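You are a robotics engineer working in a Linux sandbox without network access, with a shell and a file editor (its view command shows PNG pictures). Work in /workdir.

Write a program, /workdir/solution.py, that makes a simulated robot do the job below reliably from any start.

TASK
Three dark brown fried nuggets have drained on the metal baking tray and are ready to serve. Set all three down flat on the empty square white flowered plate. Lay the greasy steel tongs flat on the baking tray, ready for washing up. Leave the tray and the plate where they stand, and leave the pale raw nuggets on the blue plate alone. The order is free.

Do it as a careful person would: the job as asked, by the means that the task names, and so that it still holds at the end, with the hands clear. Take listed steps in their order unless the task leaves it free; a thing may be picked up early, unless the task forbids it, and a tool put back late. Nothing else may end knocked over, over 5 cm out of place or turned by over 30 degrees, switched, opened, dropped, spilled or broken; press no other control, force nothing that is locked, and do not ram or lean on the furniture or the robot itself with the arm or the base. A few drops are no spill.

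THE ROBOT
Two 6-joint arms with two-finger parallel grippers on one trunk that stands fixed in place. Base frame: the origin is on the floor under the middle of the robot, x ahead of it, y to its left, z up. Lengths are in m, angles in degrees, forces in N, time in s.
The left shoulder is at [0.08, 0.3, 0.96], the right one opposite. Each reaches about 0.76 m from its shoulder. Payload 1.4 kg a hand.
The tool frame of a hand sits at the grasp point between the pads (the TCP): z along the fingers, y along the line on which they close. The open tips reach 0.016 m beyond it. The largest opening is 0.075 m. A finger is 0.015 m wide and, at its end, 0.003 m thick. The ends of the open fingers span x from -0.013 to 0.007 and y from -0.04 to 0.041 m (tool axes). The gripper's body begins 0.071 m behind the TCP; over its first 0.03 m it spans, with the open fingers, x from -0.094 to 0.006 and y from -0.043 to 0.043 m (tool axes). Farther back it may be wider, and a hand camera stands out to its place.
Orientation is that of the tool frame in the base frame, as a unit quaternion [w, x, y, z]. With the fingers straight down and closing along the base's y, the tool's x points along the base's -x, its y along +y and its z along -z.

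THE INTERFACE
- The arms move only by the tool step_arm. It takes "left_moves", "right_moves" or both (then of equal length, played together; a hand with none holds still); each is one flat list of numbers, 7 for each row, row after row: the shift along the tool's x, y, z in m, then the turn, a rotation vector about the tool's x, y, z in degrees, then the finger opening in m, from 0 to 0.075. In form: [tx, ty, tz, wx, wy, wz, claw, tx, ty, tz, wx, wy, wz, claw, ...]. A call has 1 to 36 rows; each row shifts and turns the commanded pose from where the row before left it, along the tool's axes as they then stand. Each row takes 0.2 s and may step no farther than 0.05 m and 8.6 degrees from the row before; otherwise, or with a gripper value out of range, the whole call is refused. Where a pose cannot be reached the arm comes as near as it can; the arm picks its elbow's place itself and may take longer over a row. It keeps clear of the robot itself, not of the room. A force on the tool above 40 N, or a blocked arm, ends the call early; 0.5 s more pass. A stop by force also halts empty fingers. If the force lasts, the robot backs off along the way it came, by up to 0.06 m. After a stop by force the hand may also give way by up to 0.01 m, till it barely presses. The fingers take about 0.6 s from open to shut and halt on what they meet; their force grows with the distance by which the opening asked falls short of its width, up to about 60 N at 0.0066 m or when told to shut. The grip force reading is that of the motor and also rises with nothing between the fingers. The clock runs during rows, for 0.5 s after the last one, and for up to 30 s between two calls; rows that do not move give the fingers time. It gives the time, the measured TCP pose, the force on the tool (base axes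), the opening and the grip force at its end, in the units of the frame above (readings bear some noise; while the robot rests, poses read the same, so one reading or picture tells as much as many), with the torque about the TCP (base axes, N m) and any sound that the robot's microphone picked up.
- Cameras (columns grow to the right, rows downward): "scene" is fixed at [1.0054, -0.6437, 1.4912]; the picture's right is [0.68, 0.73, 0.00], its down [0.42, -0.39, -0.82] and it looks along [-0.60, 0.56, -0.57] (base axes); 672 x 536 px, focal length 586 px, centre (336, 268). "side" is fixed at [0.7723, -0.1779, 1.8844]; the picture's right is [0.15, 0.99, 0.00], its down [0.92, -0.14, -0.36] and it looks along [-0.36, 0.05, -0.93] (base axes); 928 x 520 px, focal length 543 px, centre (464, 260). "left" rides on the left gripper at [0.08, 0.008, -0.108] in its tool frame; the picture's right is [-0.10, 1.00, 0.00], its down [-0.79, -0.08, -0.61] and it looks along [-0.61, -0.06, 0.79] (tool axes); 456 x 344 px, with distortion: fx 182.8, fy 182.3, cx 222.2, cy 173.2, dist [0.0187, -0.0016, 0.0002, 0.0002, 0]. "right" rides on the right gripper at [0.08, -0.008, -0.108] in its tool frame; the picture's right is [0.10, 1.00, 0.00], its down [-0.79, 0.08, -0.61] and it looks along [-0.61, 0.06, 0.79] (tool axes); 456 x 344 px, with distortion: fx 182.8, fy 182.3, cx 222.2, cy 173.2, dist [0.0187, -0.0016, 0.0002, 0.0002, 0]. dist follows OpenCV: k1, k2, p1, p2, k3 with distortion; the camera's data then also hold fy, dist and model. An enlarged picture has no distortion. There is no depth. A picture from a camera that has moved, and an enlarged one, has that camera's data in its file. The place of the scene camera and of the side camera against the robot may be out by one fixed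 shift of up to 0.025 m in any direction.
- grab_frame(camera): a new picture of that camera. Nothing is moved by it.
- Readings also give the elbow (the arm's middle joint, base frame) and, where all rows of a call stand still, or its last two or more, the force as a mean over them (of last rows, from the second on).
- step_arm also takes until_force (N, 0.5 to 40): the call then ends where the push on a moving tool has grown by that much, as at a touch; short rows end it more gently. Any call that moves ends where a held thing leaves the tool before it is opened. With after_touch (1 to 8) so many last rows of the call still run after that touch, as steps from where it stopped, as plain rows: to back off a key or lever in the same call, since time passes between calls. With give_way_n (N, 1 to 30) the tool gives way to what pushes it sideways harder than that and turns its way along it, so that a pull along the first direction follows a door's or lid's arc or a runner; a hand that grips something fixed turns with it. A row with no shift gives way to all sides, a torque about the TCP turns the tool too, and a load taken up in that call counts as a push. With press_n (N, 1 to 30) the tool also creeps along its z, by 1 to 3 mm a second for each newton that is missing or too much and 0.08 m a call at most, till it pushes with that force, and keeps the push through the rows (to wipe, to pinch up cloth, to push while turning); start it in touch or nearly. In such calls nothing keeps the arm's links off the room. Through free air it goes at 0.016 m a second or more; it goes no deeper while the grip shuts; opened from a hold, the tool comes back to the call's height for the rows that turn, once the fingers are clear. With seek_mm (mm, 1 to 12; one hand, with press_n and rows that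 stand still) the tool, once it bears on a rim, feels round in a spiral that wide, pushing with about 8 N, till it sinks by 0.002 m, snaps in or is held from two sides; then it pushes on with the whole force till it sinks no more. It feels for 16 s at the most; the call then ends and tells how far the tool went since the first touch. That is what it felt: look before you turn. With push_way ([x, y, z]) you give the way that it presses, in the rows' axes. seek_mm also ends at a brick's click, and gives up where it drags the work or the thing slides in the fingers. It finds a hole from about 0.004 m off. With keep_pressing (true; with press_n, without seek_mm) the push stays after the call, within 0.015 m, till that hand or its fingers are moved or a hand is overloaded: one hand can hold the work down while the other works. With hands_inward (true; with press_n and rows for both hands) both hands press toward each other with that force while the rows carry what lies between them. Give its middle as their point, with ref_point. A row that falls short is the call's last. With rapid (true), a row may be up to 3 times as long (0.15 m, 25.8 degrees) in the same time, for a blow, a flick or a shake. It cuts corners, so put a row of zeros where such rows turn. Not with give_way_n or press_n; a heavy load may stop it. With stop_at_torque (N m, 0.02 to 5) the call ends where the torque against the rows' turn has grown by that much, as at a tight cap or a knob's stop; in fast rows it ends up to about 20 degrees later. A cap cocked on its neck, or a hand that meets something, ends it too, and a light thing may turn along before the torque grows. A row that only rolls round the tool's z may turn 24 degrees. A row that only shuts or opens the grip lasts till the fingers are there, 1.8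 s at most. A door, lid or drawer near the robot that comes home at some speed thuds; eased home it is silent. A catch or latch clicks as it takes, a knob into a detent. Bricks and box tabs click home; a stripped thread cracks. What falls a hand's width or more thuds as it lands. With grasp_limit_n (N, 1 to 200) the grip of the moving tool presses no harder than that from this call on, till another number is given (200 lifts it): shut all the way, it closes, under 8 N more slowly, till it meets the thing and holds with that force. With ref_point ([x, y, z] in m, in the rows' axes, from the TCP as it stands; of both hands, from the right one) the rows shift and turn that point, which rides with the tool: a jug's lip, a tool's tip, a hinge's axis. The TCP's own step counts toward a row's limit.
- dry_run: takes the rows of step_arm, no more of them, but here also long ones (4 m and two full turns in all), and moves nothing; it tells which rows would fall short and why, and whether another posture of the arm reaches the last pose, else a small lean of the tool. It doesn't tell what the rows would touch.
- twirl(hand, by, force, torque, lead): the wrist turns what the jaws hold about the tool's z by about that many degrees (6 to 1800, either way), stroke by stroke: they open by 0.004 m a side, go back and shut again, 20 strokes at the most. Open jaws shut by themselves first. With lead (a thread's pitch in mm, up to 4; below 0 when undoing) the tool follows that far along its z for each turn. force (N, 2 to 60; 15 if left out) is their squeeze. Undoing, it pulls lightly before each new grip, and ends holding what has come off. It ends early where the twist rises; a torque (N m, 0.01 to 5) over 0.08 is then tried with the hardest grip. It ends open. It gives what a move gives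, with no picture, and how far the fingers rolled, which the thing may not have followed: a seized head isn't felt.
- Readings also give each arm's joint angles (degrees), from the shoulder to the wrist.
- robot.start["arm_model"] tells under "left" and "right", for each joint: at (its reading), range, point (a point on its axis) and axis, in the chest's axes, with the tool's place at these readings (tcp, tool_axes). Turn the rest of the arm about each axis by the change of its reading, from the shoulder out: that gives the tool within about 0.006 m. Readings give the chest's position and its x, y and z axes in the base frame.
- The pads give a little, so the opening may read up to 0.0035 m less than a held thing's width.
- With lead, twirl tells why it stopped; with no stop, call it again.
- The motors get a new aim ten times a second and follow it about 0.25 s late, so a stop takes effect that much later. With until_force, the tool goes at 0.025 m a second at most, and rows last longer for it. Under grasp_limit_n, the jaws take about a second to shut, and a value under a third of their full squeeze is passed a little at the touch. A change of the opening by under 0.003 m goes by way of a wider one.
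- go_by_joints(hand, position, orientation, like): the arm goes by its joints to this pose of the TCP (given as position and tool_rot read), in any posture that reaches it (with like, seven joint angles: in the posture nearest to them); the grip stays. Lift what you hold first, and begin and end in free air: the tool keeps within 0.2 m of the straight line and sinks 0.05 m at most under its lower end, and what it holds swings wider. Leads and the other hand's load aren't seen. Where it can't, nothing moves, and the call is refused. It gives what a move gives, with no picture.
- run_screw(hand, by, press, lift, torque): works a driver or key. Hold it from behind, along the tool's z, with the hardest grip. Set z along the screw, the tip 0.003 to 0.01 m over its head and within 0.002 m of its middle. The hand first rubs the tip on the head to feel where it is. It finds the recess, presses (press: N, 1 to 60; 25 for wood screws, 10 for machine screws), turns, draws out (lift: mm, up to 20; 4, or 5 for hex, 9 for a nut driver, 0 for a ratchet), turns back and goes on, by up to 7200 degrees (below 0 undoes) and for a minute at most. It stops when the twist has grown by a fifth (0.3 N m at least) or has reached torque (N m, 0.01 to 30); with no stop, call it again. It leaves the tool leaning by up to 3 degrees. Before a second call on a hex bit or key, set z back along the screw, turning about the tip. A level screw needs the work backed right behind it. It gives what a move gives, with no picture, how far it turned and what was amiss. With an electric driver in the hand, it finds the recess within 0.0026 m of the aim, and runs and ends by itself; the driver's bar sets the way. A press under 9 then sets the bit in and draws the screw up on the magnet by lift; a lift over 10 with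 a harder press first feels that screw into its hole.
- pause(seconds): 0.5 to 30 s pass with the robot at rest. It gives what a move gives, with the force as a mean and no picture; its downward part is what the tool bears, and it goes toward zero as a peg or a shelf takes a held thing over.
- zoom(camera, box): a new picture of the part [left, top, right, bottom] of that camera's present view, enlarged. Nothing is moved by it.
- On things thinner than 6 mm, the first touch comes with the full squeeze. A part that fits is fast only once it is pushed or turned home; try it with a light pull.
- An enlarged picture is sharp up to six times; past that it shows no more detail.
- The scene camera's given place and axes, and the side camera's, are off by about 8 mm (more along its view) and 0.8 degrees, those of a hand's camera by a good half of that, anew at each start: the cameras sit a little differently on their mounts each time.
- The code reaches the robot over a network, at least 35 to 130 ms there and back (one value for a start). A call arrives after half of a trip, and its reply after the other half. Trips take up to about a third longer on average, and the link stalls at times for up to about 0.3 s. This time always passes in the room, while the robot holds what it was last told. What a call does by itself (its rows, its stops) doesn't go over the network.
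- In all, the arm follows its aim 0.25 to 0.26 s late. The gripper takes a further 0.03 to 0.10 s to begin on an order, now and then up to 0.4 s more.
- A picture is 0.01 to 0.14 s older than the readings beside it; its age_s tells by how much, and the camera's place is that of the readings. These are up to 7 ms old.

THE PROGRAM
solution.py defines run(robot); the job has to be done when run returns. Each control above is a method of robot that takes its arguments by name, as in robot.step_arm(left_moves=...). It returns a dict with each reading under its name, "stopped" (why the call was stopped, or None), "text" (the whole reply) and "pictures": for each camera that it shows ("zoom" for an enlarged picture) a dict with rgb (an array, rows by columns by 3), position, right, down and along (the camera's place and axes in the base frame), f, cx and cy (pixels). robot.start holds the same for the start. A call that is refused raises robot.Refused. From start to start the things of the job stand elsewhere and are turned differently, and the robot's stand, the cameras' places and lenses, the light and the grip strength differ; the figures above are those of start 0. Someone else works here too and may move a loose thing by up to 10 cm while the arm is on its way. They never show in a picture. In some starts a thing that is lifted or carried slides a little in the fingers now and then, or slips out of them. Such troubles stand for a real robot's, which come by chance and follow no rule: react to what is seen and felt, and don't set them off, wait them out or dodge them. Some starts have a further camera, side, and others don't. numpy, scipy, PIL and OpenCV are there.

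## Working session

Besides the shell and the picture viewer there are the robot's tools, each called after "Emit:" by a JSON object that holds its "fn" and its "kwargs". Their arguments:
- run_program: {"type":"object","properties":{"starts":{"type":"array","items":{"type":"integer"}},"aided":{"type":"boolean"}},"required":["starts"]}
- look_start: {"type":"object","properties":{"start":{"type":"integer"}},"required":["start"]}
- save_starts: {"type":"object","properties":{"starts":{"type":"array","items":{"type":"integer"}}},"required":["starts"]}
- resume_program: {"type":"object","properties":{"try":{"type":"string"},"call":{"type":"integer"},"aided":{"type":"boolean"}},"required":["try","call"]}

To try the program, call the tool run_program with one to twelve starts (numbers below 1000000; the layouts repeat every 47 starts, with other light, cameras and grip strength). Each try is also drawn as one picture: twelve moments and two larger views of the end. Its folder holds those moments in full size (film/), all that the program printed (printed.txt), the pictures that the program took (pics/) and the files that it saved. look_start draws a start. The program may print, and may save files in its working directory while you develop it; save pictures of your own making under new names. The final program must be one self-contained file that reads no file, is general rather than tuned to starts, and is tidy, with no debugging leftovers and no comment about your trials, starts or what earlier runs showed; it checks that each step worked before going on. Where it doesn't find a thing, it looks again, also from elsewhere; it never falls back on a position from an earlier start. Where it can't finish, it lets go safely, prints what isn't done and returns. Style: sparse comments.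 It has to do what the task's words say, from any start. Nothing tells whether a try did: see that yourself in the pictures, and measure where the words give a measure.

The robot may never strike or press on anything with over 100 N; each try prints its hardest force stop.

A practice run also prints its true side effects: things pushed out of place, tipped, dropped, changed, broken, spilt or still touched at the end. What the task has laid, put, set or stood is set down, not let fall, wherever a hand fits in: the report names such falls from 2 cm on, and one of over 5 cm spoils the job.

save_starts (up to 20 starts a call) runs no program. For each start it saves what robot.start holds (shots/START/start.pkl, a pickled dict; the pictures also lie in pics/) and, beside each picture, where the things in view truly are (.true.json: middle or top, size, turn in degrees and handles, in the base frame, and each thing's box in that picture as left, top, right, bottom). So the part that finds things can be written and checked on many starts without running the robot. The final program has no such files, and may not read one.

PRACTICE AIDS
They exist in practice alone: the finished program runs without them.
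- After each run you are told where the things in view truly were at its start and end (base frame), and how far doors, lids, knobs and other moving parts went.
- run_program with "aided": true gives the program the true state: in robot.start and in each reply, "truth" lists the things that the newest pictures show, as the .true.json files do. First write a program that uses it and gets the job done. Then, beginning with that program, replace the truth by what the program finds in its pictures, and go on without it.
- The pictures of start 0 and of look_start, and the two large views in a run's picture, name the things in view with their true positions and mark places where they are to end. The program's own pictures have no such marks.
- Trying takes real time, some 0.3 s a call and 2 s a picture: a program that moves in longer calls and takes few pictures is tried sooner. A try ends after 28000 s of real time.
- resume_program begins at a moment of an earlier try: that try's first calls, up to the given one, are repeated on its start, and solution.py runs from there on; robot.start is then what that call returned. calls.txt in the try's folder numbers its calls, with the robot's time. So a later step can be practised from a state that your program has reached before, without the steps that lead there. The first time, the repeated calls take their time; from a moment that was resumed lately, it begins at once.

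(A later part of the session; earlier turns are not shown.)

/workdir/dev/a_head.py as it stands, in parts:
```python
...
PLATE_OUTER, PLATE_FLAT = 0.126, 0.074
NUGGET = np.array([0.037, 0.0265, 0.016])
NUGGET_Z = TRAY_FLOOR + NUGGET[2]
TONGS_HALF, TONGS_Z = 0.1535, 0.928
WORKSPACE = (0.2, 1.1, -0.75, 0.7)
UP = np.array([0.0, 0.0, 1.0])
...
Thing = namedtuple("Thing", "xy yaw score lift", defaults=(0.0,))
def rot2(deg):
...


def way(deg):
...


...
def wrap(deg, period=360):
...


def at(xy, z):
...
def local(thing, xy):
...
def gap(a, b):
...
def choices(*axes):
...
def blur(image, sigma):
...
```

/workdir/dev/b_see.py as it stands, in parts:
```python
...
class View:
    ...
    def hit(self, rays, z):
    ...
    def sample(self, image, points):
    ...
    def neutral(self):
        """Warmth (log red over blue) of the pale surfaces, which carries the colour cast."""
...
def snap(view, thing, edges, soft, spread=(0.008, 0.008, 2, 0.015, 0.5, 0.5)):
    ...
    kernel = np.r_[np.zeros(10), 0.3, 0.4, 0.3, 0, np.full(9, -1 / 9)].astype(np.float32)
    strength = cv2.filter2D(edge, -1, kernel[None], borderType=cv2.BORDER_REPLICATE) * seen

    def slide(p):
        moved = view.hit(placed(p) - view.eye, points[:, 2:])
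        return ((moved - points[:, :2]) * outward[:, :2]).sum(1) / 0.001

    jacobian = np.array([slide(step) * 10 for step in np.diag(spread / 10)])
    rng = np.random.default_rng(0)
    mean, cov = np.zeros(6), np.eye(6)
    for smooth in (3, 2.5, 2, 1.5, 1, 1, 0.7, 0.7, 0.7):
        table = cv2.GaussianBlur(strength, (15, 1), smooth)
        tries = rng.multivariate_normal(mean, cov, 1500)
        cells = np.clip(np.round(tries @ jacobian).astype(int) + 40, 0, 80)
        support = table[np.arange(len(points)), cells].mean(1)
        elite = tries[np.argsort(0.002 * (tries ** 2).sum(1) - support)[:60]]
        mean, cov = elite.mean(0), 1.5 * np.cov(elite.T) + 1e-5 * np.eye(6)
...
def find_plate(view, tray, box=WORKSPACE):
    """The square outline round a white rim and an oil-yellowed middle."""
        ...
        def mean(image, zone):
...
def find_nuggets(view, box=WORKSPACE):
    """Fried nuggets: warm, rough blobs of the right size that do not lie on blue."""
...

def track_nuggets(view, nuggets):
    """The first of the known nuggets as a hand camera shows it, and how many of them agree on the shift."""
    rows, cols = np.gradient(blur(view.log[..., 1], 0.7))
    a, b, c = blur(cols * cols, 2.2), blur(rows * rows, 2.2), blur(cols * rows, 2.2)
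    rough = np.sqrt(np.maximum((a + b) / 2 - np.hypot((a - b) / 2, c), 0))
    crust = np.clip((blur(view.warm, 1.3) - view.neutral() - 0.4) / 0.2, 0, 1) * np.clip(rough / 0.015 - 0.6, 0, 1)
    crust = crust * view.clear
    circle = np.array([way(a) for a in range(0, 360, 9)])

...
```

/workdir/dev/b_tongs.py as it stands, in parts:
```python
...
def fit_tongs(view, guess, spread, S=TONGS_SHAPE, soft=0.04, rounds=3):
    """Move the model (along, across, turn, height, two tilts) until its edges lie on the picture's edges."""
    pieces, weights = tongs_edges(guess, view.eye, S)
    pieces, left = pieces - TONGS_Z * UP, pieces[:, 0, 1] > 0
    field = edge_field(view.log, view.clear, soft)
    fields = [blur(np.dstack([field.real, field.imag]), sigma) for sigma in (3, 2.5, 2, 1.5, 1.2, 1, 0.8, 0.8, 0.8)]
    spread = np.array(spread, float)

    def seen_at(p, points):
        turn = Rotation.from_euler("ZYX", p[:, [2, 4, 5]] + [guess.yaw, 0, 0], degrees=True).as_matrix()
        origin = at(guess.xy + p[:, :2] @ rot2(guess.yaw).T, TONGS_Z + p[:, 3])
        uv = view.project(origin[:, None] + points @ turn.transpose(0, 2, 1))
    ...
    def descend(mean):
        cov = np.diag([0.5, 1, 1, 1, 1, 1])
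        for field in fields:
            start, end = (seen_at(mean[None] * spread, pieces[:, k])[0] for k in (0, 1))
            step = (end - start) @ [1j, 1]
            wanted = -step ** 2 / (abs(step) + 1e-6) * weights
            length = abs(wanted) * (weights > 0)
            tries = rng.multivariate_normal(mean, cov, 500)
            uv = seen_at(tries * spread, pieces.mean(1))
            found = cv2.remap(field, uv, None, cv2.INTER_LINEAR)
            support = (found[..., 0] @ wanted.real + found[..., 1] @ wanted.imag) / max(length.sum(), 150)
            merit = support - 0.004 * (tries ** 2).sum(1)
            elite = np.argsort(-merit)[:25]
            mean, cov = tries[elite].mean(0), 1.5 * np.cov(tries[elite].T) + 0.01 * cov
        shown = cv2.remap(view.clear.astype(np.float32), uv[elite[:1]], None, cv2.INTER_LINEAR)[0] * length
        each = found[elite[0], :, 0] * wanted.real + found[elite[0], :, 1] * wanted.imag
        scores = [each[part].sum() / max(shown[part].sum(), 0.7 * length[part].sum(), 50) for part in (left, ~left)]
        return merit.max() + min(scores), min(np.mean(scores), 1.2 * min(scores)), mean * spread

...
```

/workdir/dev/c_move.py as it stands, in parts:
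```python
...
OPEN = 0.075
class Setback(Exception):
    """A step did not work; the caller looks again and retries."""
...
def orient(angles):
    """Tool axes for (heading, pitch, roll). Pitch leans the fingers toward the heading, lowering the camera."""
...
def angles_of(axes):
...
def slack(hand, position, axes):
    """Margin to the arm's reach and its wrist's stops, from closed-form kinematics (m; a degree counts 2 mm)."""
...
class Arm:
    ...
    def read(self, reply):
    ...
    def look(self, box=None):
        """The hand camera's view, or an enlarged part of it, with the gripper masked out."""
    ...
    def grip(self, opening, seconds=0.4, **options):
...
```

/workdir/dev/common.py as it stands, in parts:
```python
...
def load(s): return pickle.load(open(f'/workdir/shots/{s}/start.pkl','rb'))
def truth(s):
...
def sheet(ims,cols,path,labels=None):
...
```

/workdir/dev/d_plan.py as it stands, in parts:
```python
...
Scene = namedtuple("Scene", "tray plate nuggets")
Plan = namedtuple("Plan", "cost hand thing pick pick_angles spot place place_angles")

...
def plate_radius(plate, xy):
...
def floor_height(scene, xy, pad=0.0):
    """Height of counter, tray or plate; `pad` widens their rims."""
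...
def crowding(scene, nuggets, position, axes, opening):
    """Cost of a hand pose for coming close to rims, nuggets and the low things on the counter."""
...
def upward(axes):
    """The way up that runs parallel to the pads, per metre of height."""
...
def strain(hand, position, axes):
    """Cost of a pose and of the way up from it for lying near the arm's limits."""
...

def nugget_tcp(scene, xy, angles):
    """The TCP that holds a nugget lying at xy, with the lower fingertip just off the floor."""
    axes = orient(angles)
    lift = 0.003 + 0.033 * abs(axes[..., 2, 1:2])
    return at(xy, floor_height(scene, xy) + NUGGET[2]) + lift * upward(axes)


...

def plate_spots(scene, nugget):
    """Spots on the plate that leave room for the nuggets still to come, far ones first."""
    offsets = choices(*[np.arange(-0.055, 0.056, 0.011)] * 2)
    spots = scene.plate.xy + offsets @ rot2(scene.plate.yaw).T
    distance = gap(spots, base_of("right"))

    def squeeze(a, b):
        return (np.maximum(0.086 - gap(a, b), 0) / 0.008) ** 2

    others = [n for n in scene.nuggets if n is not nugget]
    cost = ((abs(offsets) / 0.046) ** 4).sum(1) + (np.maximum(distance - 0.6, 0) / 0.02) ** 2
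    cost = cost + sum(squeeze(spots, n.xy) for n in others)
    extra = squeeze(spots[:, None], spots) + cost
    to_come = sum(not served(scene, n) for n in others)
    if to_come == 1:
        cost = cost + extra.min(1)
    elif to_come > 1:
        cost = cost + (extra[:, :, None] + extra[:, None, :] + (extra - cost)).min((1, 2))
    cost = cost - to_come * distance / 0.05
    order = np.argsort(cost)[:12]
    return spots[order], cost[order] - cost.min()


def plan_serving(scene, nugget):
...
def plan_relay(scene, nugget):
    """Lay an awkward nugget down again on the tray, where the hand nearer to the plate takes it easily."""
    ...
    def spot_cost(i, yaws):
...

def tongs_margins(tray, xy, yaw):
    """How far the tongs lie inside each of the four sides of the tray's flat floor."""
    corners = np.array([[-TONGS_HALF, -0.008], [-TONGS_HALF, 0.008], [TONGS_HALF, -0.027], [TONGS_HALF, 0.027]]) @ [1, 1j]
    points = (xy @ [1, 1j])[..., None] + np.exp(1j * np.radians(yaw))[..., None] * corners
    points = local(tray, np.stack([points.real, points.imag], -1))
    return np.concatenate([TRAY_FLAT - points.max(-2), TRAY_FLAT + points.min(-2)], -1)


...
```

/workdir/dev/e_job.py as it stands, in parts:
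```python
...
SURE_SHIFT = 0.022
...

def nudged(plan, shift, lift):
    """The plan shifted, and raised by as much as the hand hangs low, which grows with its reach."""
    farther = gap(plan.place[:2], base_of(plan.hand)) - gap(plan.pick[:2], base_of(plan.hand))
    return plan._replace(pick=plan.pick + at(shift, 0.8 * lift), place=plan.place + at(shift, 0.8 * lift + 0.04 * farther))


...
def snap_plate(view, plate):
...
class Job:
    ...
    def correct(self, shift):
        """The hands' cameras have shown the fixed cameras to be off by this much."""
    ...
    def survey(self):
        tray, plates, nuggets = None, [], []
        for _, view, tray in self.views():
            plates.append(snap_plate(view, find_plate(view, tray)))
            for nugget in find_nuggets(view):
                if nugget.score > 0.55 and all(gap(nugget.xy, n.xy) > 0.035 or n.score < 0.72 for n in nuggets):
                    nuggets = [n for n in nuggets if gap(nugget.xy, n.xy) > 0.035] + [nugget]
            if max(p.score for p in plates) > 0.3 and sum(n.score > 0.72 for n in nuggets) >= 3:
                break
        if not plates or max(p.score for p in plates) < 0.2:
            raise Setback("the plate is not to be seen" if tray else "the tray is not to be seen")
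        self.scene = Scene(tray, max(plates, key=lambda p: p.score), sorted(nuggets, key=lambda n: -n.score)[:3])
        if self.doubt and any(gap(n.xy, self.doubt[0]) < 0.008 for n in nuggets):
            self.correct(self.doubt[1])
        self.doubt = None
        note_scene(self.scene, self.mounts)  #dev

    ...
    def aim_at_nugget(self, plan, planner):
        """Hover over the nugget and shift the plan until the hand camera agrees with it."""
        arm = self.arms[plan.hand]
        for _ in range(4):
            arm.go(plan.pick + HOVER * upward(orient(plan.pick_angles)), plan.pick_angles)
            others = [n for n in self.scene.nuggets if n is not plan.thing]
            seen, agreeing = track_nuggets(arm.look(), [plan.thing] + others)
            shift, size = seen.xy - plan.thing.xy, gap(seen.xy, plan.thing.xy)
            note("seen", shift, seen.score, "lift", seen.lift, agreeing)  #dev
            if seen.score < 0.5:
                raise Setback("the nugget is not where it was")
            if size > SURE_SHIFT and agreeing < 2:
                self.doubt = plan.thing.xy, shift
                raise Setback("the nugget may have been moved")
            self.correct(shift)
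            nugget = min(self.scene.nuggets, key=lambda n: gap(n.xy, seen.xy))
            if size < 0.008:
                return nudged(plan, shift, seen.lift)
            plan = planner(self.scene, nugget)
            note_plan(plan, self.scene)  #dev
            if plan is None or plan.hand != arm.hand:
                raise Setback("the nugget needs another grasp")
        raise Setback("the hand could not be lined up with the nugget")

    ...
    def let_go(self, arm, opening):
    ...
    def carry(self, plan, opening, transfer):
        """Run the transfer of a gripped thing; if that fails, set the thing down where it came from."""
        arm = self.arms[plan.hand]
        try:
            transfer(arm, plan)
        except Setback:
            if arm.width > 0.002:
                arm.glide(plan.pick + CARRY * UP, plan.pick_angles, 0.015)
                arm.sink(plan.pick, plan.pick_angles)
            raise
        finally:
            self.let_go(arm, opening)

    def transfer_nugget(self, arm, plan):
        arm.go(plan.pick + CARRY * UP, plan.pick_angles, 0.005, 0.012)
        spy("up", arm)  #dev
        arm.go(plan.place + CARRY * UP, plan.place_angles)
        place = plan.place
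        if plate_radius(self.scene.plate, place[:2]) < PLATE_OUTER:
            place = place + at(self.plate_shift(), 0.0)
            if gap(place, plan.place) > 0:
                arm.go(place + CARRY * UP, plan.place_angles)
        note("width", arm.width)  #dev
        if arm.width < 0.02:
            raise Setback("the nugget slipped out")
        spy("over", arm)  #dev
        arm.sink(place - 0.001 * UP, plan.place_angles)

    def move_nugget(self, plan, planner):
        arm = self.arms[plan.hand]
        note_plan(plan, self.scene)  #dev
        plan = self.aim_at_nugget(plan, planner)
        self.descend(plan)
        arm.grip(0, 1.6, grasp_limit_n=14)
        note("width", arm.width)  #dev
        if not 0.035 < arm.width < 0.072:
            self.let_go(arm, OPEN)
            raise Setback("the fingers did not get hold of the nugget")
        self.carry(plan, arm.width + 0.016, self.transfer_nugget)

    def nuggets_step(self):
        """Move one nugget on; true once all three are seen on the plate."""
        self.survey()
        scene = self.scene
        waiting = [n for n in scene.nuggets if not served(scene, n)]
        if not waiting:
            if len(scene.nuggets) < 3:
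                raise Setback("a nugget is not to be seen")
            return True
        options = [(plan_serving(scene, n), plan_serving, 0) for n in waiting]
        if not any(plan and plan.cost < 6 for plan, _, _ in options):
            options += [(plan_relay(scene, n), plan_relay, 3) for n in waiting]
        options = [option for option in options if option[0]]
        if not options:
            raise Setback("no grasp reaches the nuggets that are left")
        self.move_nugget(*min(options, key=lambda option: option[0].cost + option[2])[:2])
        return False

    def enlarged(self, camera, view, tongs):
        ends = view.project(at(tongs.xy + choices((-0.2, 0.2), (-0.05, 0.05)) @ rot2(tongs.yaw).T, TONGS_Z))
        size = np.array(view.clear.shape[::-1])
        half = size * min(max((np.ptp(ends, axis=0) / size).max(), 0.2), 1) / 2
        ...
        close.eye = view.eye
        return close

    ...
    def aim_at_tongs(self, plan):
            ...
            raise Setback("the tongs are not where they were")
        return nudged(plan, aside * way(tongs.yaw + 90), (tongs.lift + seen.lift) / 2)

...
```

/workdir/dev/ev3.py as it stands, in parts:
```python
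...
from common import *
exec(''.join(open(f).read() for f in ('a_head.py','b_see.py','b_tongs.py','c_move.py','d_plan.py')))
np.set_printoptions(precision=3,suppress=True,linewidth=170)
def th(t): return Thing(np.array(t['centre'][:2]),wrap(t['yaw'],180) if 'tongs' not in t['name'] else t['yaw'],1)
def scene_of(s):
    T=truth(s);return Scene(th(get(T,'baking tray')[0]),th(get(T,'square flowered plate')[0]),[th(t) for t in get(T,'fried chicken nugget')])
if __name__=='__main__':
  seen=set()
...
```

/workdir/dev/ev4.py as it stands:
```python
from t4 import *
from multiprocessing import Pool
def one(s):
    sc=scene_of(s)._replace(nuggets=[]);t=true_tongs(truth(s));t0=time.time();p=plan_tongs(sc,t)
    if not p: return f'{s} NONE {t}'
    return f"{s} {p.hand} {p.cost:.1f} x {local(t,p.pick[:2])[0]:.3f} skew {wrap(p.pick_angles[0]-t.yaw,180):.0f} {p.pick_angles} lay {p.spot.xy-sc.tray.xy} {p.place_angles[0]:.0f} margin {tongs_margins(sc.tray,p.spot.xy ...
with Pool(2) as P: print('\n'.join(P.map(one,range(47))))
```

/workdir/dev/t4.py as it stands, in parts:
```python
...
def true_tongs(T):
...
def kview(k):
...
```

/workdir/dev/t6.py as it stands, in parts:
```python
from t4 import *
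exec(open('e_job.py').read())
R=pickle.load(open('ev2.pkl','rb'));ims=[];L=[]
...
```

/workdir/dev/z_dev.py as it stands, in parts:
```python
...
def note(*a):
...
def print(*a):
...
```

View /workdir/view/a.png

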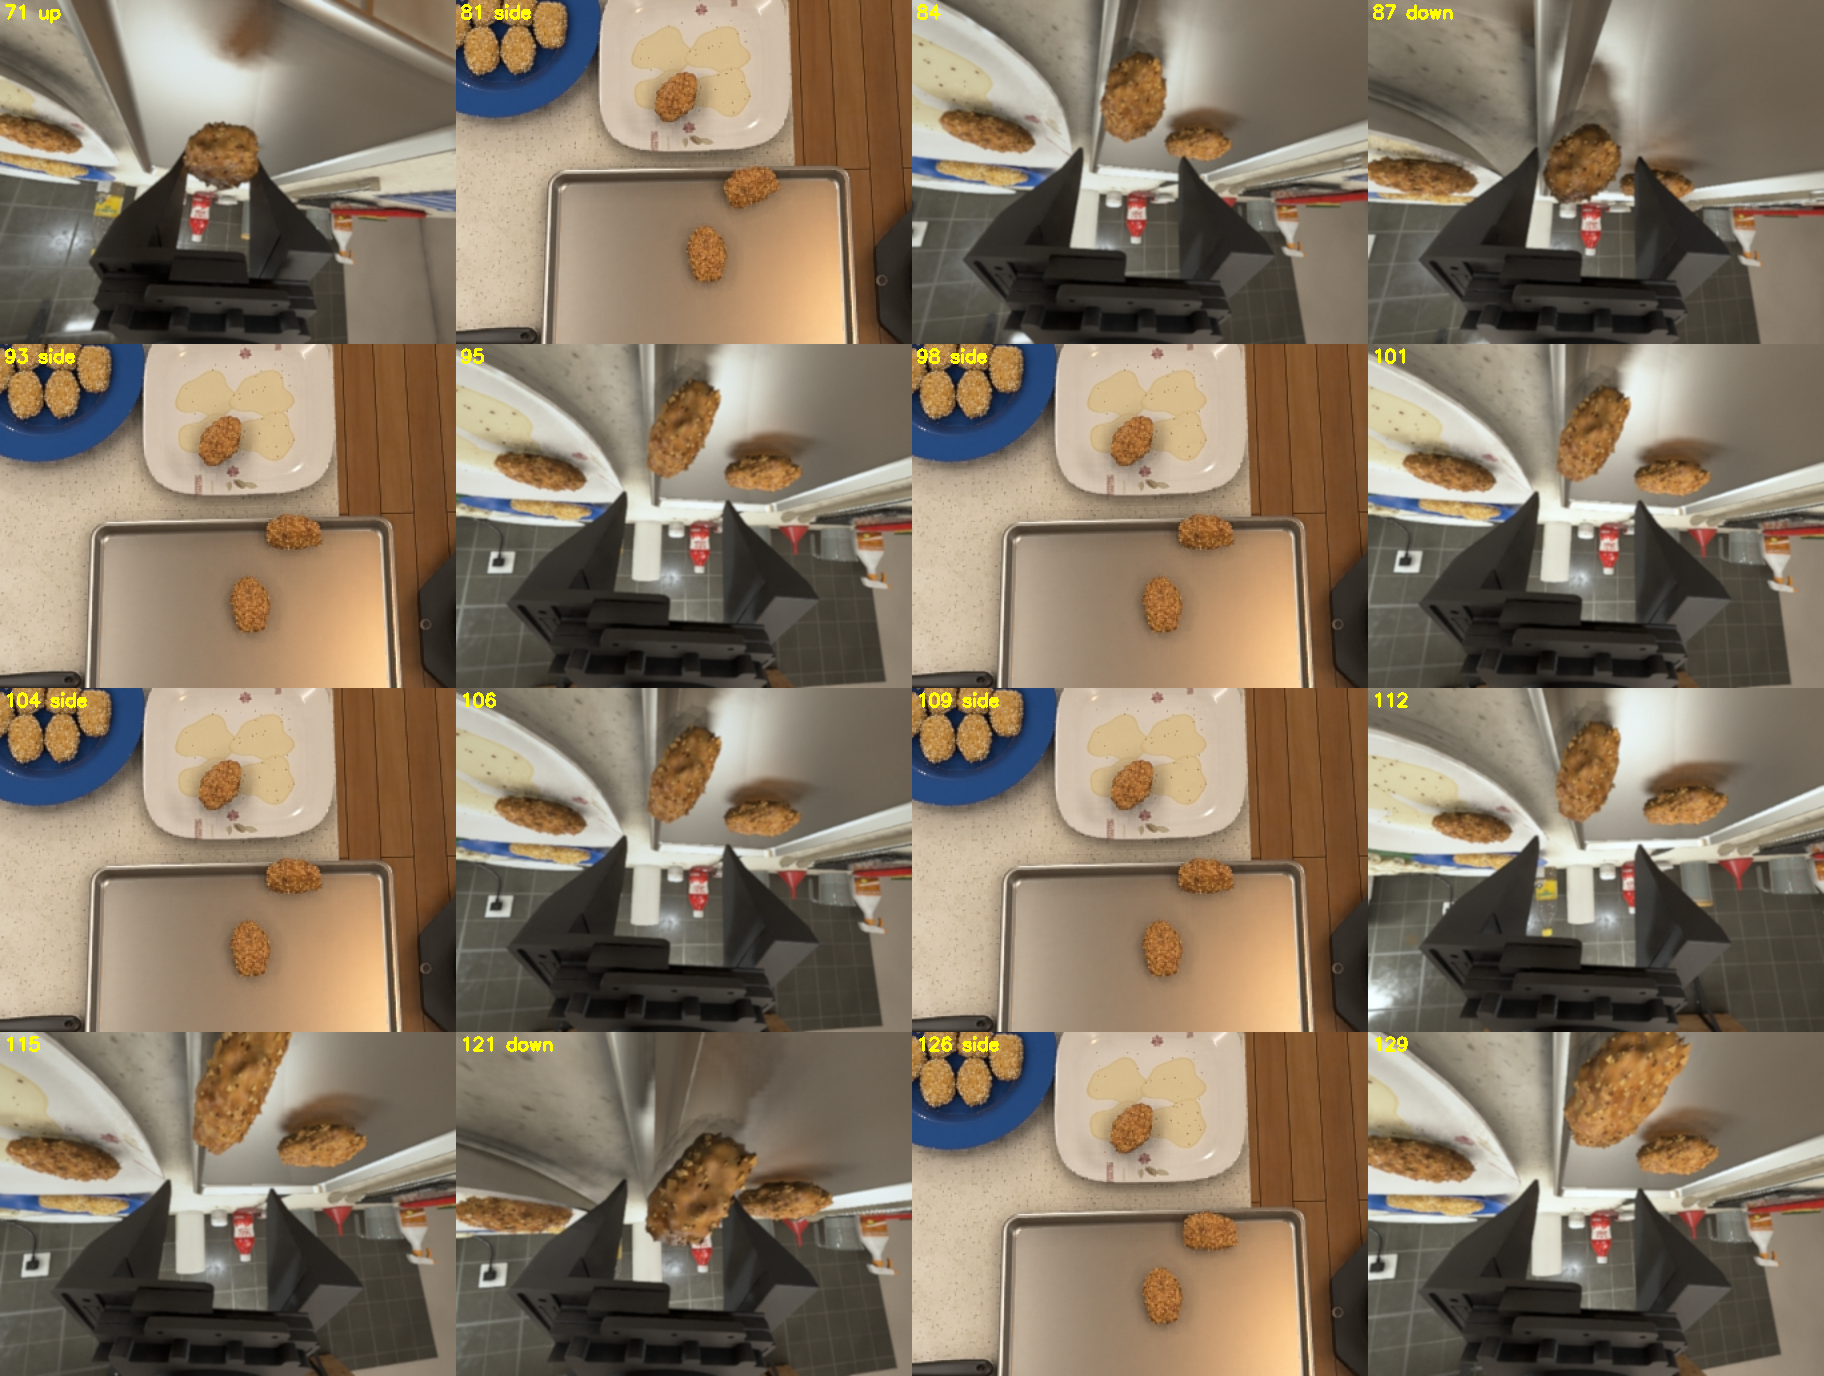

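```bash
cd /workdir/dev; python3 - <<'E'
s=open('d_plan.py').read()
a=s.index("def nugget_tcp(");b=s.index("def plate_spots(")
s=s[:a]+'''def resting(scene, nugget):
    """Middle and axes of a nugget that lies as low as the rims under it allow."""
    tilts = choices(np.arange(-40, 41, 5), np.arange(-20, 21, 5), [nugget.yaw])
    axes = Rotation.from_euler("xyz", tilts, degrees=True).as_matrix()
    ball = Rotation.from_euler("xz", choices(range(0, 100, 12), range(0, 360, 15)), degrees=True).apply(-UP)
    skin = NUGGET * ball @ axes.transpose(0, 2, 1)
    heights = (floor_height(scene, nugget.xy + skin[..., :2]) - skin[..., 2]).max(1)
    k = (heights + 2e-5 * abs(tilts[:, :2]).sum(1)).argmin()
    return at(nugget.xy, heights[k]), axes[k]


def nugget_grasps(scene, hand, nugget):
    """Grasps across a nugget's short side: angles, TCP, its height over the nugget's middle, roll against it, cost."""
    middle, lie = resting(scene, nugget)
    options = choices((-180, 0, 180), np.arange(-40, 41, 8), np.arange(-20, 49, 4), np.arange(-32, 33, 4))
    skew, angles = options[:, 1], np.c_[nugget.yaw + options[:, 0] + options[:, 1], options[:, 2:]]
    axes = orient(angles)
    tips = middle + choices((-0.007, 0.007), (-0.04, -0.032, -0.024, 0.024, 0.032, 0.04), [0.016]) @ axes.transpose(0, 2, 1)
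    shallow = np.maximum((floor_height(scene, tips[..., :2], 0.003) - tips[..., 2]).max(1) - 0.001, 0)
    tcp = middle + (0.003 + shallow[:, None]) * upward(axes)
    roll = np.degrees(np.arcsin(axes[..., 1] @ lie[:, 2]))
    cost = (skew / 24) ** 2 + (roll / 18) ** 2 + (shallow / 0.008) ** 2 + (shallow / 0.011) ** 6
    cost = cost + ((angles[:, 1] - 10) / 28) ** 2 + strain(hand, tcp, axes)
    keep = np.flatnonzero((cost < 40) & (abs(angles[:, 0]) < 170))
    others = [n for n in scene.nuggets if n is not nugget]
    cost = cost[keep] + crowding(scene, others, tcp[keep], axes[keep], OPEN)
    return angles[keep], tcp[keep], 0.003 + shallow[keep], roll[keep], cost


def plan_nugget(scene, hand, nugget, spots, spot_cost):
    """The cheapest grasp and set-down; spot_cost takes a spot's index and the nugget's final yaws."""
    angles, tcp, above, roll, cost = nugget_grasps(scene, hand, nugget)
    order = np.argsort(cost)
    order = order[np.unique(angles[order, 1:], axis=0, return_index=True)[1]]
    grasp, heading = choices(order, np.arange(-120, 121, 10)).reshape(-1, 2).T
    grasp = grasp.astype(int)
    final, turn = np.c_[heading, angles[grasp, 1], roll[grasp]], heading - angles[grasp, 0]
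    others = [n for n in scene.nuggets if n is not nugget]
    best = None
    for i, spot in enumerate(spots if len(order) else []):
        axes = orient(final)
        place = at(spot, floor_height(scene, spot) + NUGGET[2]) + above[grasp, None] * upward(axes)
        total = cost[grasp] + strain(hand, place, axes) + spot_cost(i, nugget.yaw + turn) + (turn / 130) ** 2
        top = np.argsort(total)[:300]
        total = total[top] + crowding(scene, others, place[top], axes[top], 0.066)
        k = top[total.argmin()]
        if total.min() < (best.cost if best else 40):
            goal = Thing(spot, wrap(nugget.yaw + turn[k], 180), 1)
            best = Plan(total.min(), hand, nugget, tcp[grasp[k]], angles[grasp[k]], goal, place[k], final[k])
    return best


def served(scene, nugget):
    """On the plate's flat middle and not leaning on another nugget."""
    def share(a, b):
        return 1 / max(np.linalg.norm(local(a, b.xy) / NUGGET[:2]), 1e-6)

    alone = all(share(n, nugget) + share(nugget, n) < 1.2 for n in scene.nuggets if n is not nugget)
    return alone and nugget.score > WELL_SEEN and plate_radius(scene.plate, nugget.xy) < PLATE_FLAT - 0.004


'''+s[b:]
s=s.replace("cost = ((abs(offsets) / 0.046) ** 4).sum(1) + (np.maximum(distance - 0.6, 0) / 0.02) ** 2",
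"cost = (plate_radius(scene.plate, spots) / 0.048) ** 6 + (np.maximum(distance - 0.595, 0) / 0.011) ** 2")
s=s.replace("np.maximum(0.086 - gap(a, b), 0) / 0.008","np.maximum(0.084 - gap(a, b), 0) / 0.009")
a=s.index("def tongs_margins(")
s=s[:a]+'''def next_nugget_move(scene):
    """The best plan for a nugget that is not served yet, and the planner that made it."""
    direct = {i: plan_serving(scene, n) for i, n in enumerate(scene.nuggets) if not served(scene, n)}
    options = [(plan.cost, plan, plan_serving) for plan in direct.values() if plan]
    if not any(cost < 5 for cost, _, _ in options):
        for relay in filter(None, (plan_relay(scene, scene.nuggets[i]) for i in direct)):
            nuggets = [relay.goal if n is relay.thing else n for n in scene.nuggets]
            onward = plan_serving(scene._replace(nuggets=nuggets), relay.goal)
            if onward:
                options.append((1.5 + max(relay.cost, onward.cost), relay, plan_relay))
    if not options:
        raise Setback("no grasp reaches the nuggets that are left")
    return min(options, key=lambda option: option[0])[1:]


'''+s[a:]
s=s.replace("pick_angles spot place","pick_angles goal place")
open('d_plan.py','w').write(s)

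s=open('a_head.py').read()
s=s.replace("WORKSPACE =","WELL_SEEN = 0.72\nWORKSPACE =")
open('a_head.py','w').write(s)

s=open('b_see.py').read()
a=s.index("def track_nuggets")
s=s[:a]+'''def track_nuggets(view, poses):
    """Shift and score of the first of the nuggets (middle, axes) in a hand camera's view, and how many agree."""
    rows, cols = np.gradient(blur(view.log[..., 1], 0.7))
    a, b, c = blur(cols * cols, 2.2), blur(rows * rows, 2.2), blur(cols * rows, 2.2)
    rough = np.sqrt(np.maximum((a + b) / 2 - np.hypot((a - b) / 2, c), 0))
    rough = cv2.morphologyEx(rough, cv2.MORPH_CLOSE, cv2.getStructuringElement(cv2.MORPH_ELLIPSE, (15, 15)))
    crust = np.clip((blur(view.warm, 1.3) - view.neutral() - 0.4) / 0.2, 0, 1) * np.clip(rough / 0.015 - 0.6, 0, 1)
    crust = crust * view.clear
    track_nuggets.crust = crust  #dev
    circle = np.array([way(a) for a in range(0, 360, 9)])

    def fit(middles, axes, inner, outer):
        sight = (middles - view.eye) @ axes / NUGGET
        across = np.cross(sight, UP)
        plane = np.stack([across, np.cross(across, sight)], 1)
        outline = circle @ (plane / np.linalg.norm(plane, axis=-1, keepdims=True)) * NUGGET @ axes.T
        inside, outside = (middles[:, None] + np.hstack([r * outline for r in radii]) for radii in (inner, outer))
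        seen = [np.maximum(view.sample(view.clear, points).mean(1), 0.5) for points in (inside, outside)]
        return view.sample(crust, inside).mean(1) / seen[0] - view.sample(crust, outside).mean(1) / seen[1]

    def square(half, step):
        return choices(*[np.arange(-half, half + step / 2, step)] * 2, [0])

    coarse, fine = square(0.064, 0.004), square(0.012, 0.001)
    support = np.maximum([fit(middle + coarse, axes, (0.4, 0.7), (1.35,)) for middle, axes in poses], 0) ** 2
    common = coarse[(support.sum(0) + 0.3 * support[0] - 90 * (coarse ** 2).sum(1)).argmax()]
    scores = np.array([fit(middle + common + fine, axes, (0.7, 0.8, 0.9), (1.1, 1.2, 1.3)) for middle, axes in poses])

    # Along the line of sight, the nugget's apparent size tells how low the hand hangs.
    middle, axes = poses[0]
    rays = middle + common + fine[scores[0].argmax()] + square(0.004, 0.001) - view.eye
    middles = np.vstack([at(view.hit(rays, z), z) for z in middle[2] + np.arange(-0.004, 0.0141, 0.002)])
    turns = Rotation.from_euler("zx", choices((-12, 0, 12), (-30, 0, 30) if axes[2, 2] < 0.97 else [0]), degrees=True)
    tight = np.max([fit(middles, axes @ turn, (0.82, 0.88, 0.94), (1.06, 1.12, 1.18)) for turn in turns.as_matrix()], 0)
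    shift = middles[np.argsort(-tight)[:10]].mean(0) - middle
    return shift, max(scores[0].max(), tight.max()), (scores.max(1) > 0.5).sum()
'''
open('b_see.py','w').write(s)

s=open('b_tongs.py').read()
s=s.replace("pieces, left = pieces - TONGS_Z * UP, pieces[:, 0, 1] > 0","pieces, quarter = pieces - TONGS_Z * UP, 2 * (pieces[:, 0, 1] > 0) + (pieces[:, 0, 0] > -0.02) + 4 * (pieces[:, 0, 0] > 0.07)")
a=s.index("        shown = cv2.remap");b=s.index("    rng = np.random.default_rng(0)")
s=s[:a]+'''        shown = cv2.remap(view.clear.astype(np.float32), uv[elite[:1]], None, cv2.INTER_LINEAR)[0] * (weights > 0)
        each = found[elite[0], :, 0] * wanted.real + found[elite[0], :, 1] * wanted.imag
        weakest = min([each[part].sum() / (shown * length)[part].sum() for part in parts if (shown * length)[part].sum() > 30] or [0])
        whole = each.sum() / max(shown @ length, 150)
        return merit.max(), min(whole, weakest + 0.2) * min(shown.mean() / 0.55, 1), mean * spread

'''+s[b:]
s=s.replace("pieces, quarter = pieces - TONGS_Z * UP, 2 * (pieces[:, 0, 1] > 0) + (pieces[:, 0, 0] > -0.02) + 4 * (pieces[:, 0, 0] > 0.07)","""pieces = pieces - TONGS_Z * UP
    x, y, _ = pieces[:, 0].T
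    parts = [(y * side > 0) & (abs(x - middle) < 0.05) for side in (-1, 1) for middle in (-0.1, 0, 0.1)]""")
open('b_tongs.py','w').write(s)

s=open('e_job.py').read()
s=s.replace('''def nudged(plan, shift, lift):''','''def nudged(plan, shift):''').replace('''    return plan._replace(pick=plan.pick + at(shift, 0.8 * lift), place=plan.place + at(shift, 0.8 * lift + 0.04 * farther))''','''    shift = shift * [1, 1, 0.8]
    return plan._replace(pick=plan.pick + shift, place=plan.place + shift + 0.04 * farther * UP)''')
s=s.replace("nudged(plan, aside * way(tongs.yaw + 90), (tongs.lift + seen.lift) / 2)","nudged(plan, at(aside * way(tongs.yaw + 90), (tongs.lift + seen.lift) / 2))")
a=s.index("            seen, agreeing = track_nuggets");b=s.index("            plan = planner(self.scene, nugget)")
s=s[:a]+'''            shift, score, agreeing = track_nuggets(arm.look(), [resting(self.scene, n) for n in [plan.thing] + others])
            size = np.linalg.norm(shift[:2])
            note("seen", shift, score, agreeing)  #dev
            if score < 0.45:
                raise Setback("the nugget is not where it was")
            if size > SURE_SHIFT and agreeing < 2:
                self.doubt = plan.thing.xy, shift[:2]
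                raise Setback("the nugget may have been moved")
            self.correct(shift[:2])
            nugget = min(self.scene.nuggets, key=lambda n: gap(n.xy, plan.thing.xy + shift[:2]))
            if size < 0.008:
                return nudged(plan, shift)
'''+s[b:]
a=s.index("        scene = self.scene\n        waiting");b=s.index("    def enlarged")
s=s[:a]+'''        if all(served(self.scene, n) for n in self.scene.nuggets):
            if len(self.scene.nuggets) < 3:
                raise Setback("a nugget is not to be seen")
            return True
        self.move_nugget(*next_nugget_move(self.scene))
        return False

'''+s[b:]
s=s.replace('''        if not 0.035 < arm.width < 0.072:
            self.let_go(arm, OPEN)
            raise Setback("the fingers did not get hold of the nugget")
''','''        if not 0.022 < arm.width < 0.072:
            self.let_go(arm, OPEN)
            raise Setback("the fingers did not get hold of the nugget")
        if arm.width < 0.037:
            # It is held on edge: set down aslant, it keels over flat.
            place = plan.place + 0.008 * UP
            slants = [np.r_[plan.place_angles[:2], roll] for roll in (-25, 25)]
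            plan = plan._replace(place=place, place_angles=max(slants, key=lambda a: slack(arm.hand, place, orient(a))))
''')
s=s.replace('''        except Setback:
            if arm.width > 0.002:''','''        except Setback:
            arm.grip(0, 0.8)
            if arm.width > 0.002:''')
s=s.replace("if arm.width < 0.02:","if arm.width < 0.015:")
a=s.index("            plates.append(snap_plate");b=s.index("        if not plates or")
s=s[:a]+'''            plates.append(snap_plate(view, find_plate(view, tray)))
            dishes = Scene(tray, max(plates, key=lambda p: p.score), [])
            for nugget in find_nuggets(view):
                ray = at(nugget.xy, NUGGET_Z) - view.eye
                for _ in range(2):
                    nugget = nugget._replace(xy=view.hit(ray, resting(dishes, nugget)[0][2]))
                if nugget.score > 0.55 and all(gap(nugget.xy, n.xy) > 0.03 or n.score < nugget.score for n in nuggets):
                    nuggets = [n for n in nuggets if gap(nugget.xy, n.xy) > 0.03] + [nugget]
            if dishes.plate.score > 0.3 and sum(n.score > WELL_SEEN for n in nuggets) >= 3:
                break
'''+s[b:]
open('e_job.py','w').write(s)
s=open('ev4.py').read().replace("p.spot","p.goal");open('ev4.py','w').write(s)
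s=open('ev3.py').read()
s=s[:s.index("if __name__")]+'''def sim(a):
    s,seed=a;rng=np.random.default_rng(seed);sc=scene_of(s);out=[];t0=time.time()
    if seed:
        d=rng.normal(0,.008,2);sc=Scene(sc.tray._replace(xy=sc.tray.xy+d),sc.plate._replace(xy=sc.plate.xy+d),[n._replace(xy=n.xy+d,yaw=wrap(n.yaw+rng.normal(0,6),180)) for n in sc.nuggets])
    for it in range(9):
        if all(served(sc,n) for n in sc.nuggets):break
        try: p,f=next_nugget_move(sc)
        except Setback: out.append('NONE');break
        out.append(('R' if f is plan_relay else 'S')+p.hand[0]+'%.1f'%p.cost+'(%d,%d)'%tuple(p.pick_angles[1:].round()))
        g=p.goal._replace(xy=p.goal.xy+(rng.normal(0,.005,2) if seed else 0))
        sc=sc._replace(nuggets=[g if n is p.thing else n for n in sc.nuggets])
    return f"{s} {seed} {sc.tray.xy} {sc.plate.xy} {' '.join(out)} r {np.array([plate_radius(sc.plate,n.xy) for n in sc.nuggets])} {time.time()-t0:.0f}s"
if __name__=='__main__':
    from multiprocessing import Pool
    seen={}
    for s in range(47): seen.setdefault((*scene_of(s).tray.xy,*scene_of(s).plate.xy),s)
    with Pool(2) as P: print('\\n'.join(P.map(sim,[(s,seed) for k,s in sorted(seen.items()) for seed in ((0,s+1,s+100) if k[0]>.62 else (s+1,))])))
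'''
open('ev3.py','w').write(s)
E
time python3 ev3.py
```

```text
27 28 [ 0.49  -0.079] [ 0.466 -0.418] Sr0.4(20,0) Sr0.1(16,0) Sr0.5(16,-4) r [0.047 0.052 0.036] 7s
16 17 [ 0.509 -0.077] [ 0.485 -0.369] Sr0.4(24,0) Sr0.2(20,0) Sr0.4(20,-4) r [0.045 0.05  0.035] 9s
44 45 [ 0.496 -0.085] [ 0.476 -0.368] Sr0.3(20,0) Sr0.1(16,0) Sr0.3(20,-4) r [0.048 0.04  0.043] 7s
0 1 [ 0.503 -0.073] [ 0.491 -0.417] Sr0.6(24,0) Sr0.3(20,0) Sr0.7(0,8) r [0.047 0.051 0.032] 10s
30 31 [ 0.497 -0.078] [ 0.487 -0.357] Sr0.4(24,0) Sr0.2(20,0) Sr0.5(20,-4) r [0.05  0.048 0.049] 9s
11 12 [ 0.5   -0.072] [ 0.505 -0.352] Sr0.6(24,0) Sr0.3(20,0) Sr0.7(0,8) r [0.044 0.045 0.04 ] 10s
2 3 [ 0.566 -0.15 ] [ 0.571 -0.43 ] Sr1.7(40,0) Sr1.2(36,0) Sr1.5(32,-4) r [0.052 0.044 0.017] 7s
40 41 [ 0.59  -0.178] [ 0.595 -0.458] Sr2.4(40,-4) Sr1.9(40,0) Sr1.7(36,-8) r [0.044 0.04  0.051] 6s
3 4 [ 0.595 -0.131] [ 0.578 -0.427] Sr1.8(40,4) Sr1.8(44,-4) Sr1.9(40,-4) r [0.049 0.042 0.032] 7s
10 11 [ 0.6   -0.119] [ 0.588 -0.404] Sr2.0(40,-4) Sr1.0(28,-4) Sr2.3(40,-8) r [0.048 0.042 0.055] 6s
35 36 [ 0.591 -0.132] [ 0.596 -0.412] Sr2.2(40,0) Sr1.7(40,0) Sr2.6(36,-8) r [0.049 0.049 0.033] 7s
15 16 [ 0.595 -0.075] [ 0.571 -0.44 ] Sr1.9(40,-4) Sr1.5(36,-4) Sr3.1(44,-8) r [0.046 0.037 0.05 ] 8s
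4 5 [ 0.594 -0.091] [ 0.572 -0.428] Sr1.7(40,0) Sr1.2(32,-4) Sr2.8(44,-4) r [0.049 0.049 0.036] 10s
18 19 [ 0.597 -0.072] [ 0.575 -0.391] Sr1.6(40,0) Sr1.1(32,-4) Sr3.0(44,-4) r [0.041 0.047 0.048] 8s
41 42 [ 0.602 -0.088] [ 0.585 -0.416] Sr2.0(40,0) Sr1.5(36,-4) Sr2.1(40,-4) r [0.039 0.044 0.05 ] 7s
5 6 [ 0.608 -0.066] [ 0.613 -0.346] Sr2.0(40,0) Sr1.8(40,-4) Sr3.9(40,-12) r [0.053 0.037 0.041] 7s
31 32 [ 0.607 -0.024] [ 0.577 -0.332] Sr1.5(40,0) Sr1.8(40,-4) Sr3.1(44,-8) r [0.038 0.034 0.058] 8s
45 46 [ 0.596 -0.02 ] [ 0.567 -0.311] Sr1.2(36,0) Sr1.7(44,-4) Sr2.7(44,-8) r [0.043 0.045 0.042] 8s
21 22 [ 0.589 -0.04 ] [ 0.578 -0.319] Sr1.2(36,0) Sr1.3(36,-4) Sr3.5(40,-8) r [0.045 0.048 0.048] 9s
9 10 [ 0.591 -0.036] [ 0.596 -0.316] Sr1.6(40,0) Sr1.6(40,-4) Sr2.8(40,-8) r [0.05  0.048 0.035] 8s
22 23 [0.604 0.022] [ 0.575 -0.271] Sr1.3(36,0) Sr1.7(44,-4) Sr4.9(44,-12) r [0.043 0.042 0.04 ] 9s
28 29 [0.597 0.02 ] [ 0.57 -0.29] Sr1.1(36,0) Sr1.9(44,-4) Sr4.0(44,-12) r [0.048 0.042 0.047] 8s
29 30 [0.613 0.026] [ 0.59  -0.284] Sr1.5(40,0) Sr2.5(44,-8) Sr4.8(48,-16) r [0.057 0.045 0.031] 7s
1 2 [0.602 0.016] [ 0.607 -0.264] Sr2.0(40,0) Sr1.8(40,-4) Rl3.2(48,8) Sr0.9(36,0) r [0.049 0.048 0.035] 12s
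24 25 [0.603 0.12 ] [ 0.577 -0.19 ] Sr1.7(40,-4) Rl1.4(20,-8) Sr1.0(36,0) Rl3.1(44,4) Sr1.1(36,0) r [0.054 0.048 0.034] 17s
14 15 [0.589 0.113] [ 0.564 -0.186] Sr1.5(40,-4) Sr4.3(48,-12) Rl2.4(44,4) Sr1.0(36,0) r [0.048 0.048 0.042] 12s
12 13 [0.615 0.095] [ 0.62  -0.185] Sr2.6(40,-8) Rl2.1(36,0) Sr2.2(44,0) Rl3.3(44,8) Sr1.1(36,0) r [0.053 0.041 0.04 ] 17s
32 0 [ 0.65 -0.13] [ 0.628 -0.419] Sr2.7(40,-4) Sr3.1(40,-8) Sr4.7(44,-12) r [0.044 0.045 0.056] 5s
32 33 [ 0.653 -0.135] [ 0.631 -0.424] Sr2.9(40,-4) Sr3.4(40,-4) Sr4.6(44,-12) r [0.033 0.055 0.04 ] 5s
32 132 [ 0.652 -0.128] [ 0.63  -0.417] Sr2.6(40,-4) Sr3.2(44,-8) Sr5.9(44,-12) r [0.041 0.039 0.051] 6s
38 0 [ 0.65 -0.13] [ 0.655 -0.41 ] Sr2.6(44,0) Sr3.2(40,-4) Sr5.2(44,-12) r [0.044 0.056 0.055] 6s
38 39 [ 0.65  -0.128] [ 0.655 -0.408] Sr2.7(44,-4) Sr3.0(48,4) Sr4.0(44,-12) r [0.042 0.052 0.054] 5s
38 138 [ 0.637 -0.135] [ 0.642 -0.415] Sr2.4(44,0) Sr2.7(36,-4) Sr4.6(44,-12) r [0.035 0.053 0.062] 6s
39 0 [0.65 0.07] [ 0.655 -0.21 ] Sr2.5(48,-4) Rl3.5(44,4) Sr1.6(44,0) Rl6.7(48,12) Sr1.6(40,0) r [0.044 0.044 0.056] 13s
39 40 [0.641 0.061] [ 0.646 -0.219] Sr2.4(44,0) Rl2.7(44,0) Sr2.7(36,4) Rl6.4(48,12) Sr2.8(40,8) r [0.042 0.059 0.049] 14s
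39 139 [0.643 0.058] [ 0.648 -0.222] Sr2.3(44,0) Rl3.4(48,4) Sr1.9(48,0) Rl5.8(48,12) Sr1.3(36,0) r [0.043 0.037 0.048] 13s
real	2m54.087s
user	4m47.446s
sys	0m3.134s
```

```bash
cd /workdir/dev; cat > t8.py <<'E'
from t4 import *
import os
ims=[];L=[];E=[]
for d in sorted(sum([glob.glob(f'../runs/{g}') for g in os.environ['R'].split()],[])):
  last=truth(int(d.split('start')[1])%47);tray,plate=th(get(last,'baking tray')[0]),th(get(last,'square flowered plate')[0])
  for k in pickle.load(open(f'{d}/kept.pkl','rb')):
    if not k['truth']:continue
    if get(k['truth'],'baking tray'):tray=th(get(k['truth'],'baking tray')[0])
    if k['tag'] not in('',):continue
    T=get(k['truth'],'fried chicken nugget');T.sort(key=lambda t:gap(t['centre'][:2],k['position'][:2]))
    v=kview(k);N=[th(t) for t in T];sc=Scene(tray,plate,N);poses=[resting(sc,n) for n in N]
    sh,score,ag=track_nuggets(v,[(m+[.012,-.015,0],a) for m,a in poses]);sh=sh+[.012,-.015,0]
    E.append([*sh*1000,score])
    if score<.65 or abs(sh).max()>.016 or T[0]['tilt']>8:
        print(d[-10:],k['call'],angles_of(k['axes']).round(),(sh*1000).round(),'%.2f'%score,ag,'tilt',T[0]['tilt'],round(np.degrees(np.arccos(poses[0][1][2,2]))),'z',T[0]['centre'][2],poses[0][0][2].round(3))
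        ims+=[v.rgb[:220],(track_nuggets.crust[:220]*255).astype(np.uint8)];L+=[k['call'],'']
print(np.percentile(E,[0,5,50,95,100],axis=0))
if ims:sheet(ims[:16],4,'../view/a.png',L)
E
R="009_* 011_* 012_*" python3 t8.py
cat > t10.py <<'E'
from t4 import *
import os
for d in sorted(sum([glob.glob(f'../runs/{g}') for g in os.environ['R'].split()],[])):
  for k in pickle.load(open(f'{d}/kept.pkl','rb')):
    if not k['truth'] or not get(k['truth'],'tongs'):continue
    sp={'inspect':(0.025, 0.012, 3, 0.005, 1.5, 1.5),'hover':(0.003, 0.008, 2, 0.005, 1.5, 1.5),'side_zoom':(0.012, 0.004, 1.5, 0.003, .5, .5),'scene_zoom':(0.012, 0.004, 1.5, 0.003, .5, .5)}.get(k['tag'])
    if not sp:continue
    v=kview(k);t=true_tongs(k['truth']);o=[]
    if 'zoom' in k['tag']: t=fit_tongs(v,t,(.015,.015,2,.003,.5,.5))
    for e in ((0,0),(.015,.012),(-.015,-.012)) if k['tag']!='hover' else ((0,0),):
        g=fit_tongs(v,t._replace(xy=t.xy+rot2(t.yaw)@e*(.3 if 'zoom' in k['tag'] else 1)),sp,rounds=5 if k['tag']=='inspect' else 3);o.append([*(local(t,g.xy)*1000).round(),round(wrap(g.yaw-t.yaw),1),round(g.lift*1000),round(g.score,2)])
    print(d[-10:],k['call'],k['tag'],o)
E
R="011_* 012_*" python3 t10.py
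```

```text
12_start12 84 [11. 40.  4.] [21. 11.  1.] 0.73 3 tilt 37 22 z 0.938 0.936
12_start12 95 [ 5. 44.  5.] [1. 4. 4.] 0.87 3 tilt 53 35 z 0.939 0.938
12_start12 101 [ 5. 44.  4.] [2. 3. 5.] 0.87 3 tilt 53 35 z 0.939 0.938
12_start12 106 [ 5. 44.  5.] [1. 4. 5.] 0.88 3 tilt 53 35 z 0.939 0.938
12_start12 112 [-3. 44.  8.] [-2.  3.  6.] 0.92 3 tilt 53 35 z 0.939 0.938
12_start12 115 [ 5. 44.  8.] [ 2. -1.  7.] 0.83 3 tilt 53 35 z 0.939 0.938
12_start12 129 [ 9. 44.  8.] [5. 5. 6.] 0.85 3 tilt 17 10 z 0.935 0.934
12_start12 132 [17. 44. -4.] [5. 6. 5.] 0.89 3 tilt 17 10 z 0.935 0.934
[[-4.995 -9.66  -3.8    0.701]
 [-4.388 -6.312 -3.4    0.731]
 [ 5.033  3.057  0.8    0.874]
 [10.984 12.058  8.27   0.932]
 [21.218 15.815 10.     0.957]]
011_start2 85 side_zoom [[np.float64(-0.0), np.float64(-0.0), np.float64(-0.0), -1, 0.61], [np.float64(0.0), np.float64(0.0), np.float64(-0.0), -1, 0.61], [np.float64(-0.0), np.float64(-0.0), np.float64(-0.0), -2, 0.61]]
011_start2 88 inspect [[np.float64(-8.0), np.float64(10.0), np.float64(-0.6), 9, 0.49], [np.float64(-8.0), np.float64(10.0), np.float64(-0.7), 9, 0.48], [np.float64(-8.0), np.float64(10.0), np.float64(-0.6), 9, 0.47]]
011_start2 90 inspect [[np.float64(-5.0), np.float64(8.0), np.float64(-0.9), 12, 0.58], [np.float64(-5.0), np.float64(8.0), np.float64(-1.0), 12, 0.59], [np.float64(-5.0), np.float64(8.0), np.float64(-1.0), 12, 0.55]]
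011_start2 96 hover [[np.float64(-6.0), np.float64(5.0), np.float64(-0.3), 10, 0.45]]
011_start2 122 side_zoom [[np.float64(0.0), np.float64(-0.0), np.float64(0.0), 2, 0.6], [np.float64(0.0), np.float64(-0.0), np.float64(-0.0), 2, 0.6], [np.float64(-0.0), np.float64(-0.0), np.float64(-0.0), 1, 0.6]]
12_start12 211 side_zoom [[np.float64(-0.0), np.float64(0.0), np.float64(-0.0), 0, 0.59], [np.float64(-0.0), np.float64(0.0), np.float64(0.0), -1, 0.59], [np.float64(0.0), np.float64(0.0), np.float64(-0.0), 0, 0.58]]
12_start12 213 inspect [[np.float64(19.0), np.float64(1.0), np.float64(2.7), -1, 0.54], [np.float64(18.0), np.float64(1.0), np.float64(2.8), 1, 0.55], [np.float64(17.0), np.float64(1.0), np.float64(2.7), 1, 0.55]]
12_start12 216 hover [[np.float64(6.0), np.float64(1.0), np.float64(2.5), -3, 0.61]]
12_start12 245 side_zoom [[np.float64(0.0), np.float64(-0.0), np.float64(-0.0), 1, 0.65], [np.float64(0.0), np.float64(0.0), np.float64(-0.0), 1, 0.65], [np.float64(0.0), np.float64(-0.0), np.float64(-0.0), 1, 0.65]]
12_start38 327 side_zoom [[np.float64(0.0), np.float64(0.0), np.float64(-0.0), -1, 0.69], [np.float64(0.0), np.float64(0.0), np.float64(-0.0), -1, 0.69], [np.float64(0.0), np.float64(0.0), np.float64(-0.0), -1, 0.69]]
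12_start38 329 inspect [[np.float64(12.0), np.float64(-8.0), np.float64(-2.2), -2, 0.51], [np.float64(12.0), np.float64(-8.0), np.float64(-2.3), -2, 0.51], [np.float64(13.0), np.float64(-9.0), np.float64(-2.0), -3, 0.51]]
12_start38 332 hover [[np.float64(3.0), np.float64(-4.0), np.float64(-2.3), 4, 0.3]]
12_start38 360 side_zoom [[np.float64(0.0), np.float64(0.0), np.float64(-0.1), 0, 0.64], [np.float64(-1.0), np.float64(-0.0), np.float64(0.1), 0, 0.64], [np.float64(0.0), np.float64(0.0), np.float64(-0.1), 0, 0.65]]
12_start40 76 side_zoom [[np.float64(-0.0), np.float64(-0.0), np.float64(0.0), -3, 0.62], [np.float64(0.0), np.float64(0.0), np.float64(-0.0), -2, 0.62], [np.float64(-0.0), np.float64(-0.0), np.float64(-0.0), -3, 0.62]]
12_start40 82 inspect [[np.float64(-8.0), np.float64(6.0), np.float64(-0.6), 3, 0.45], [np.float64(-8.0), np.float64(6.0), np.float64(-0.6), 3, 0.45], [np.float64(-8.0), np.float64(6.0), np.float64(-0.6), 3, 0.44]]
12_start40 84 hover [[np.float64(-2.0), np.float64(3.0), np.float64(-0.7), 8, 0.44]]
12_start40 113 side_zoom [[np.float64(-0.0), np.float64(0.0), np.float64(0.0), 1, 0.63], [np.float64(-0.0), np.float64(0.0), np.float64(0.0), 1, 0.63], [np.float64(-0.0), np.float64(-0.0), np.float64(0.0), 0, 0.63]]
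```

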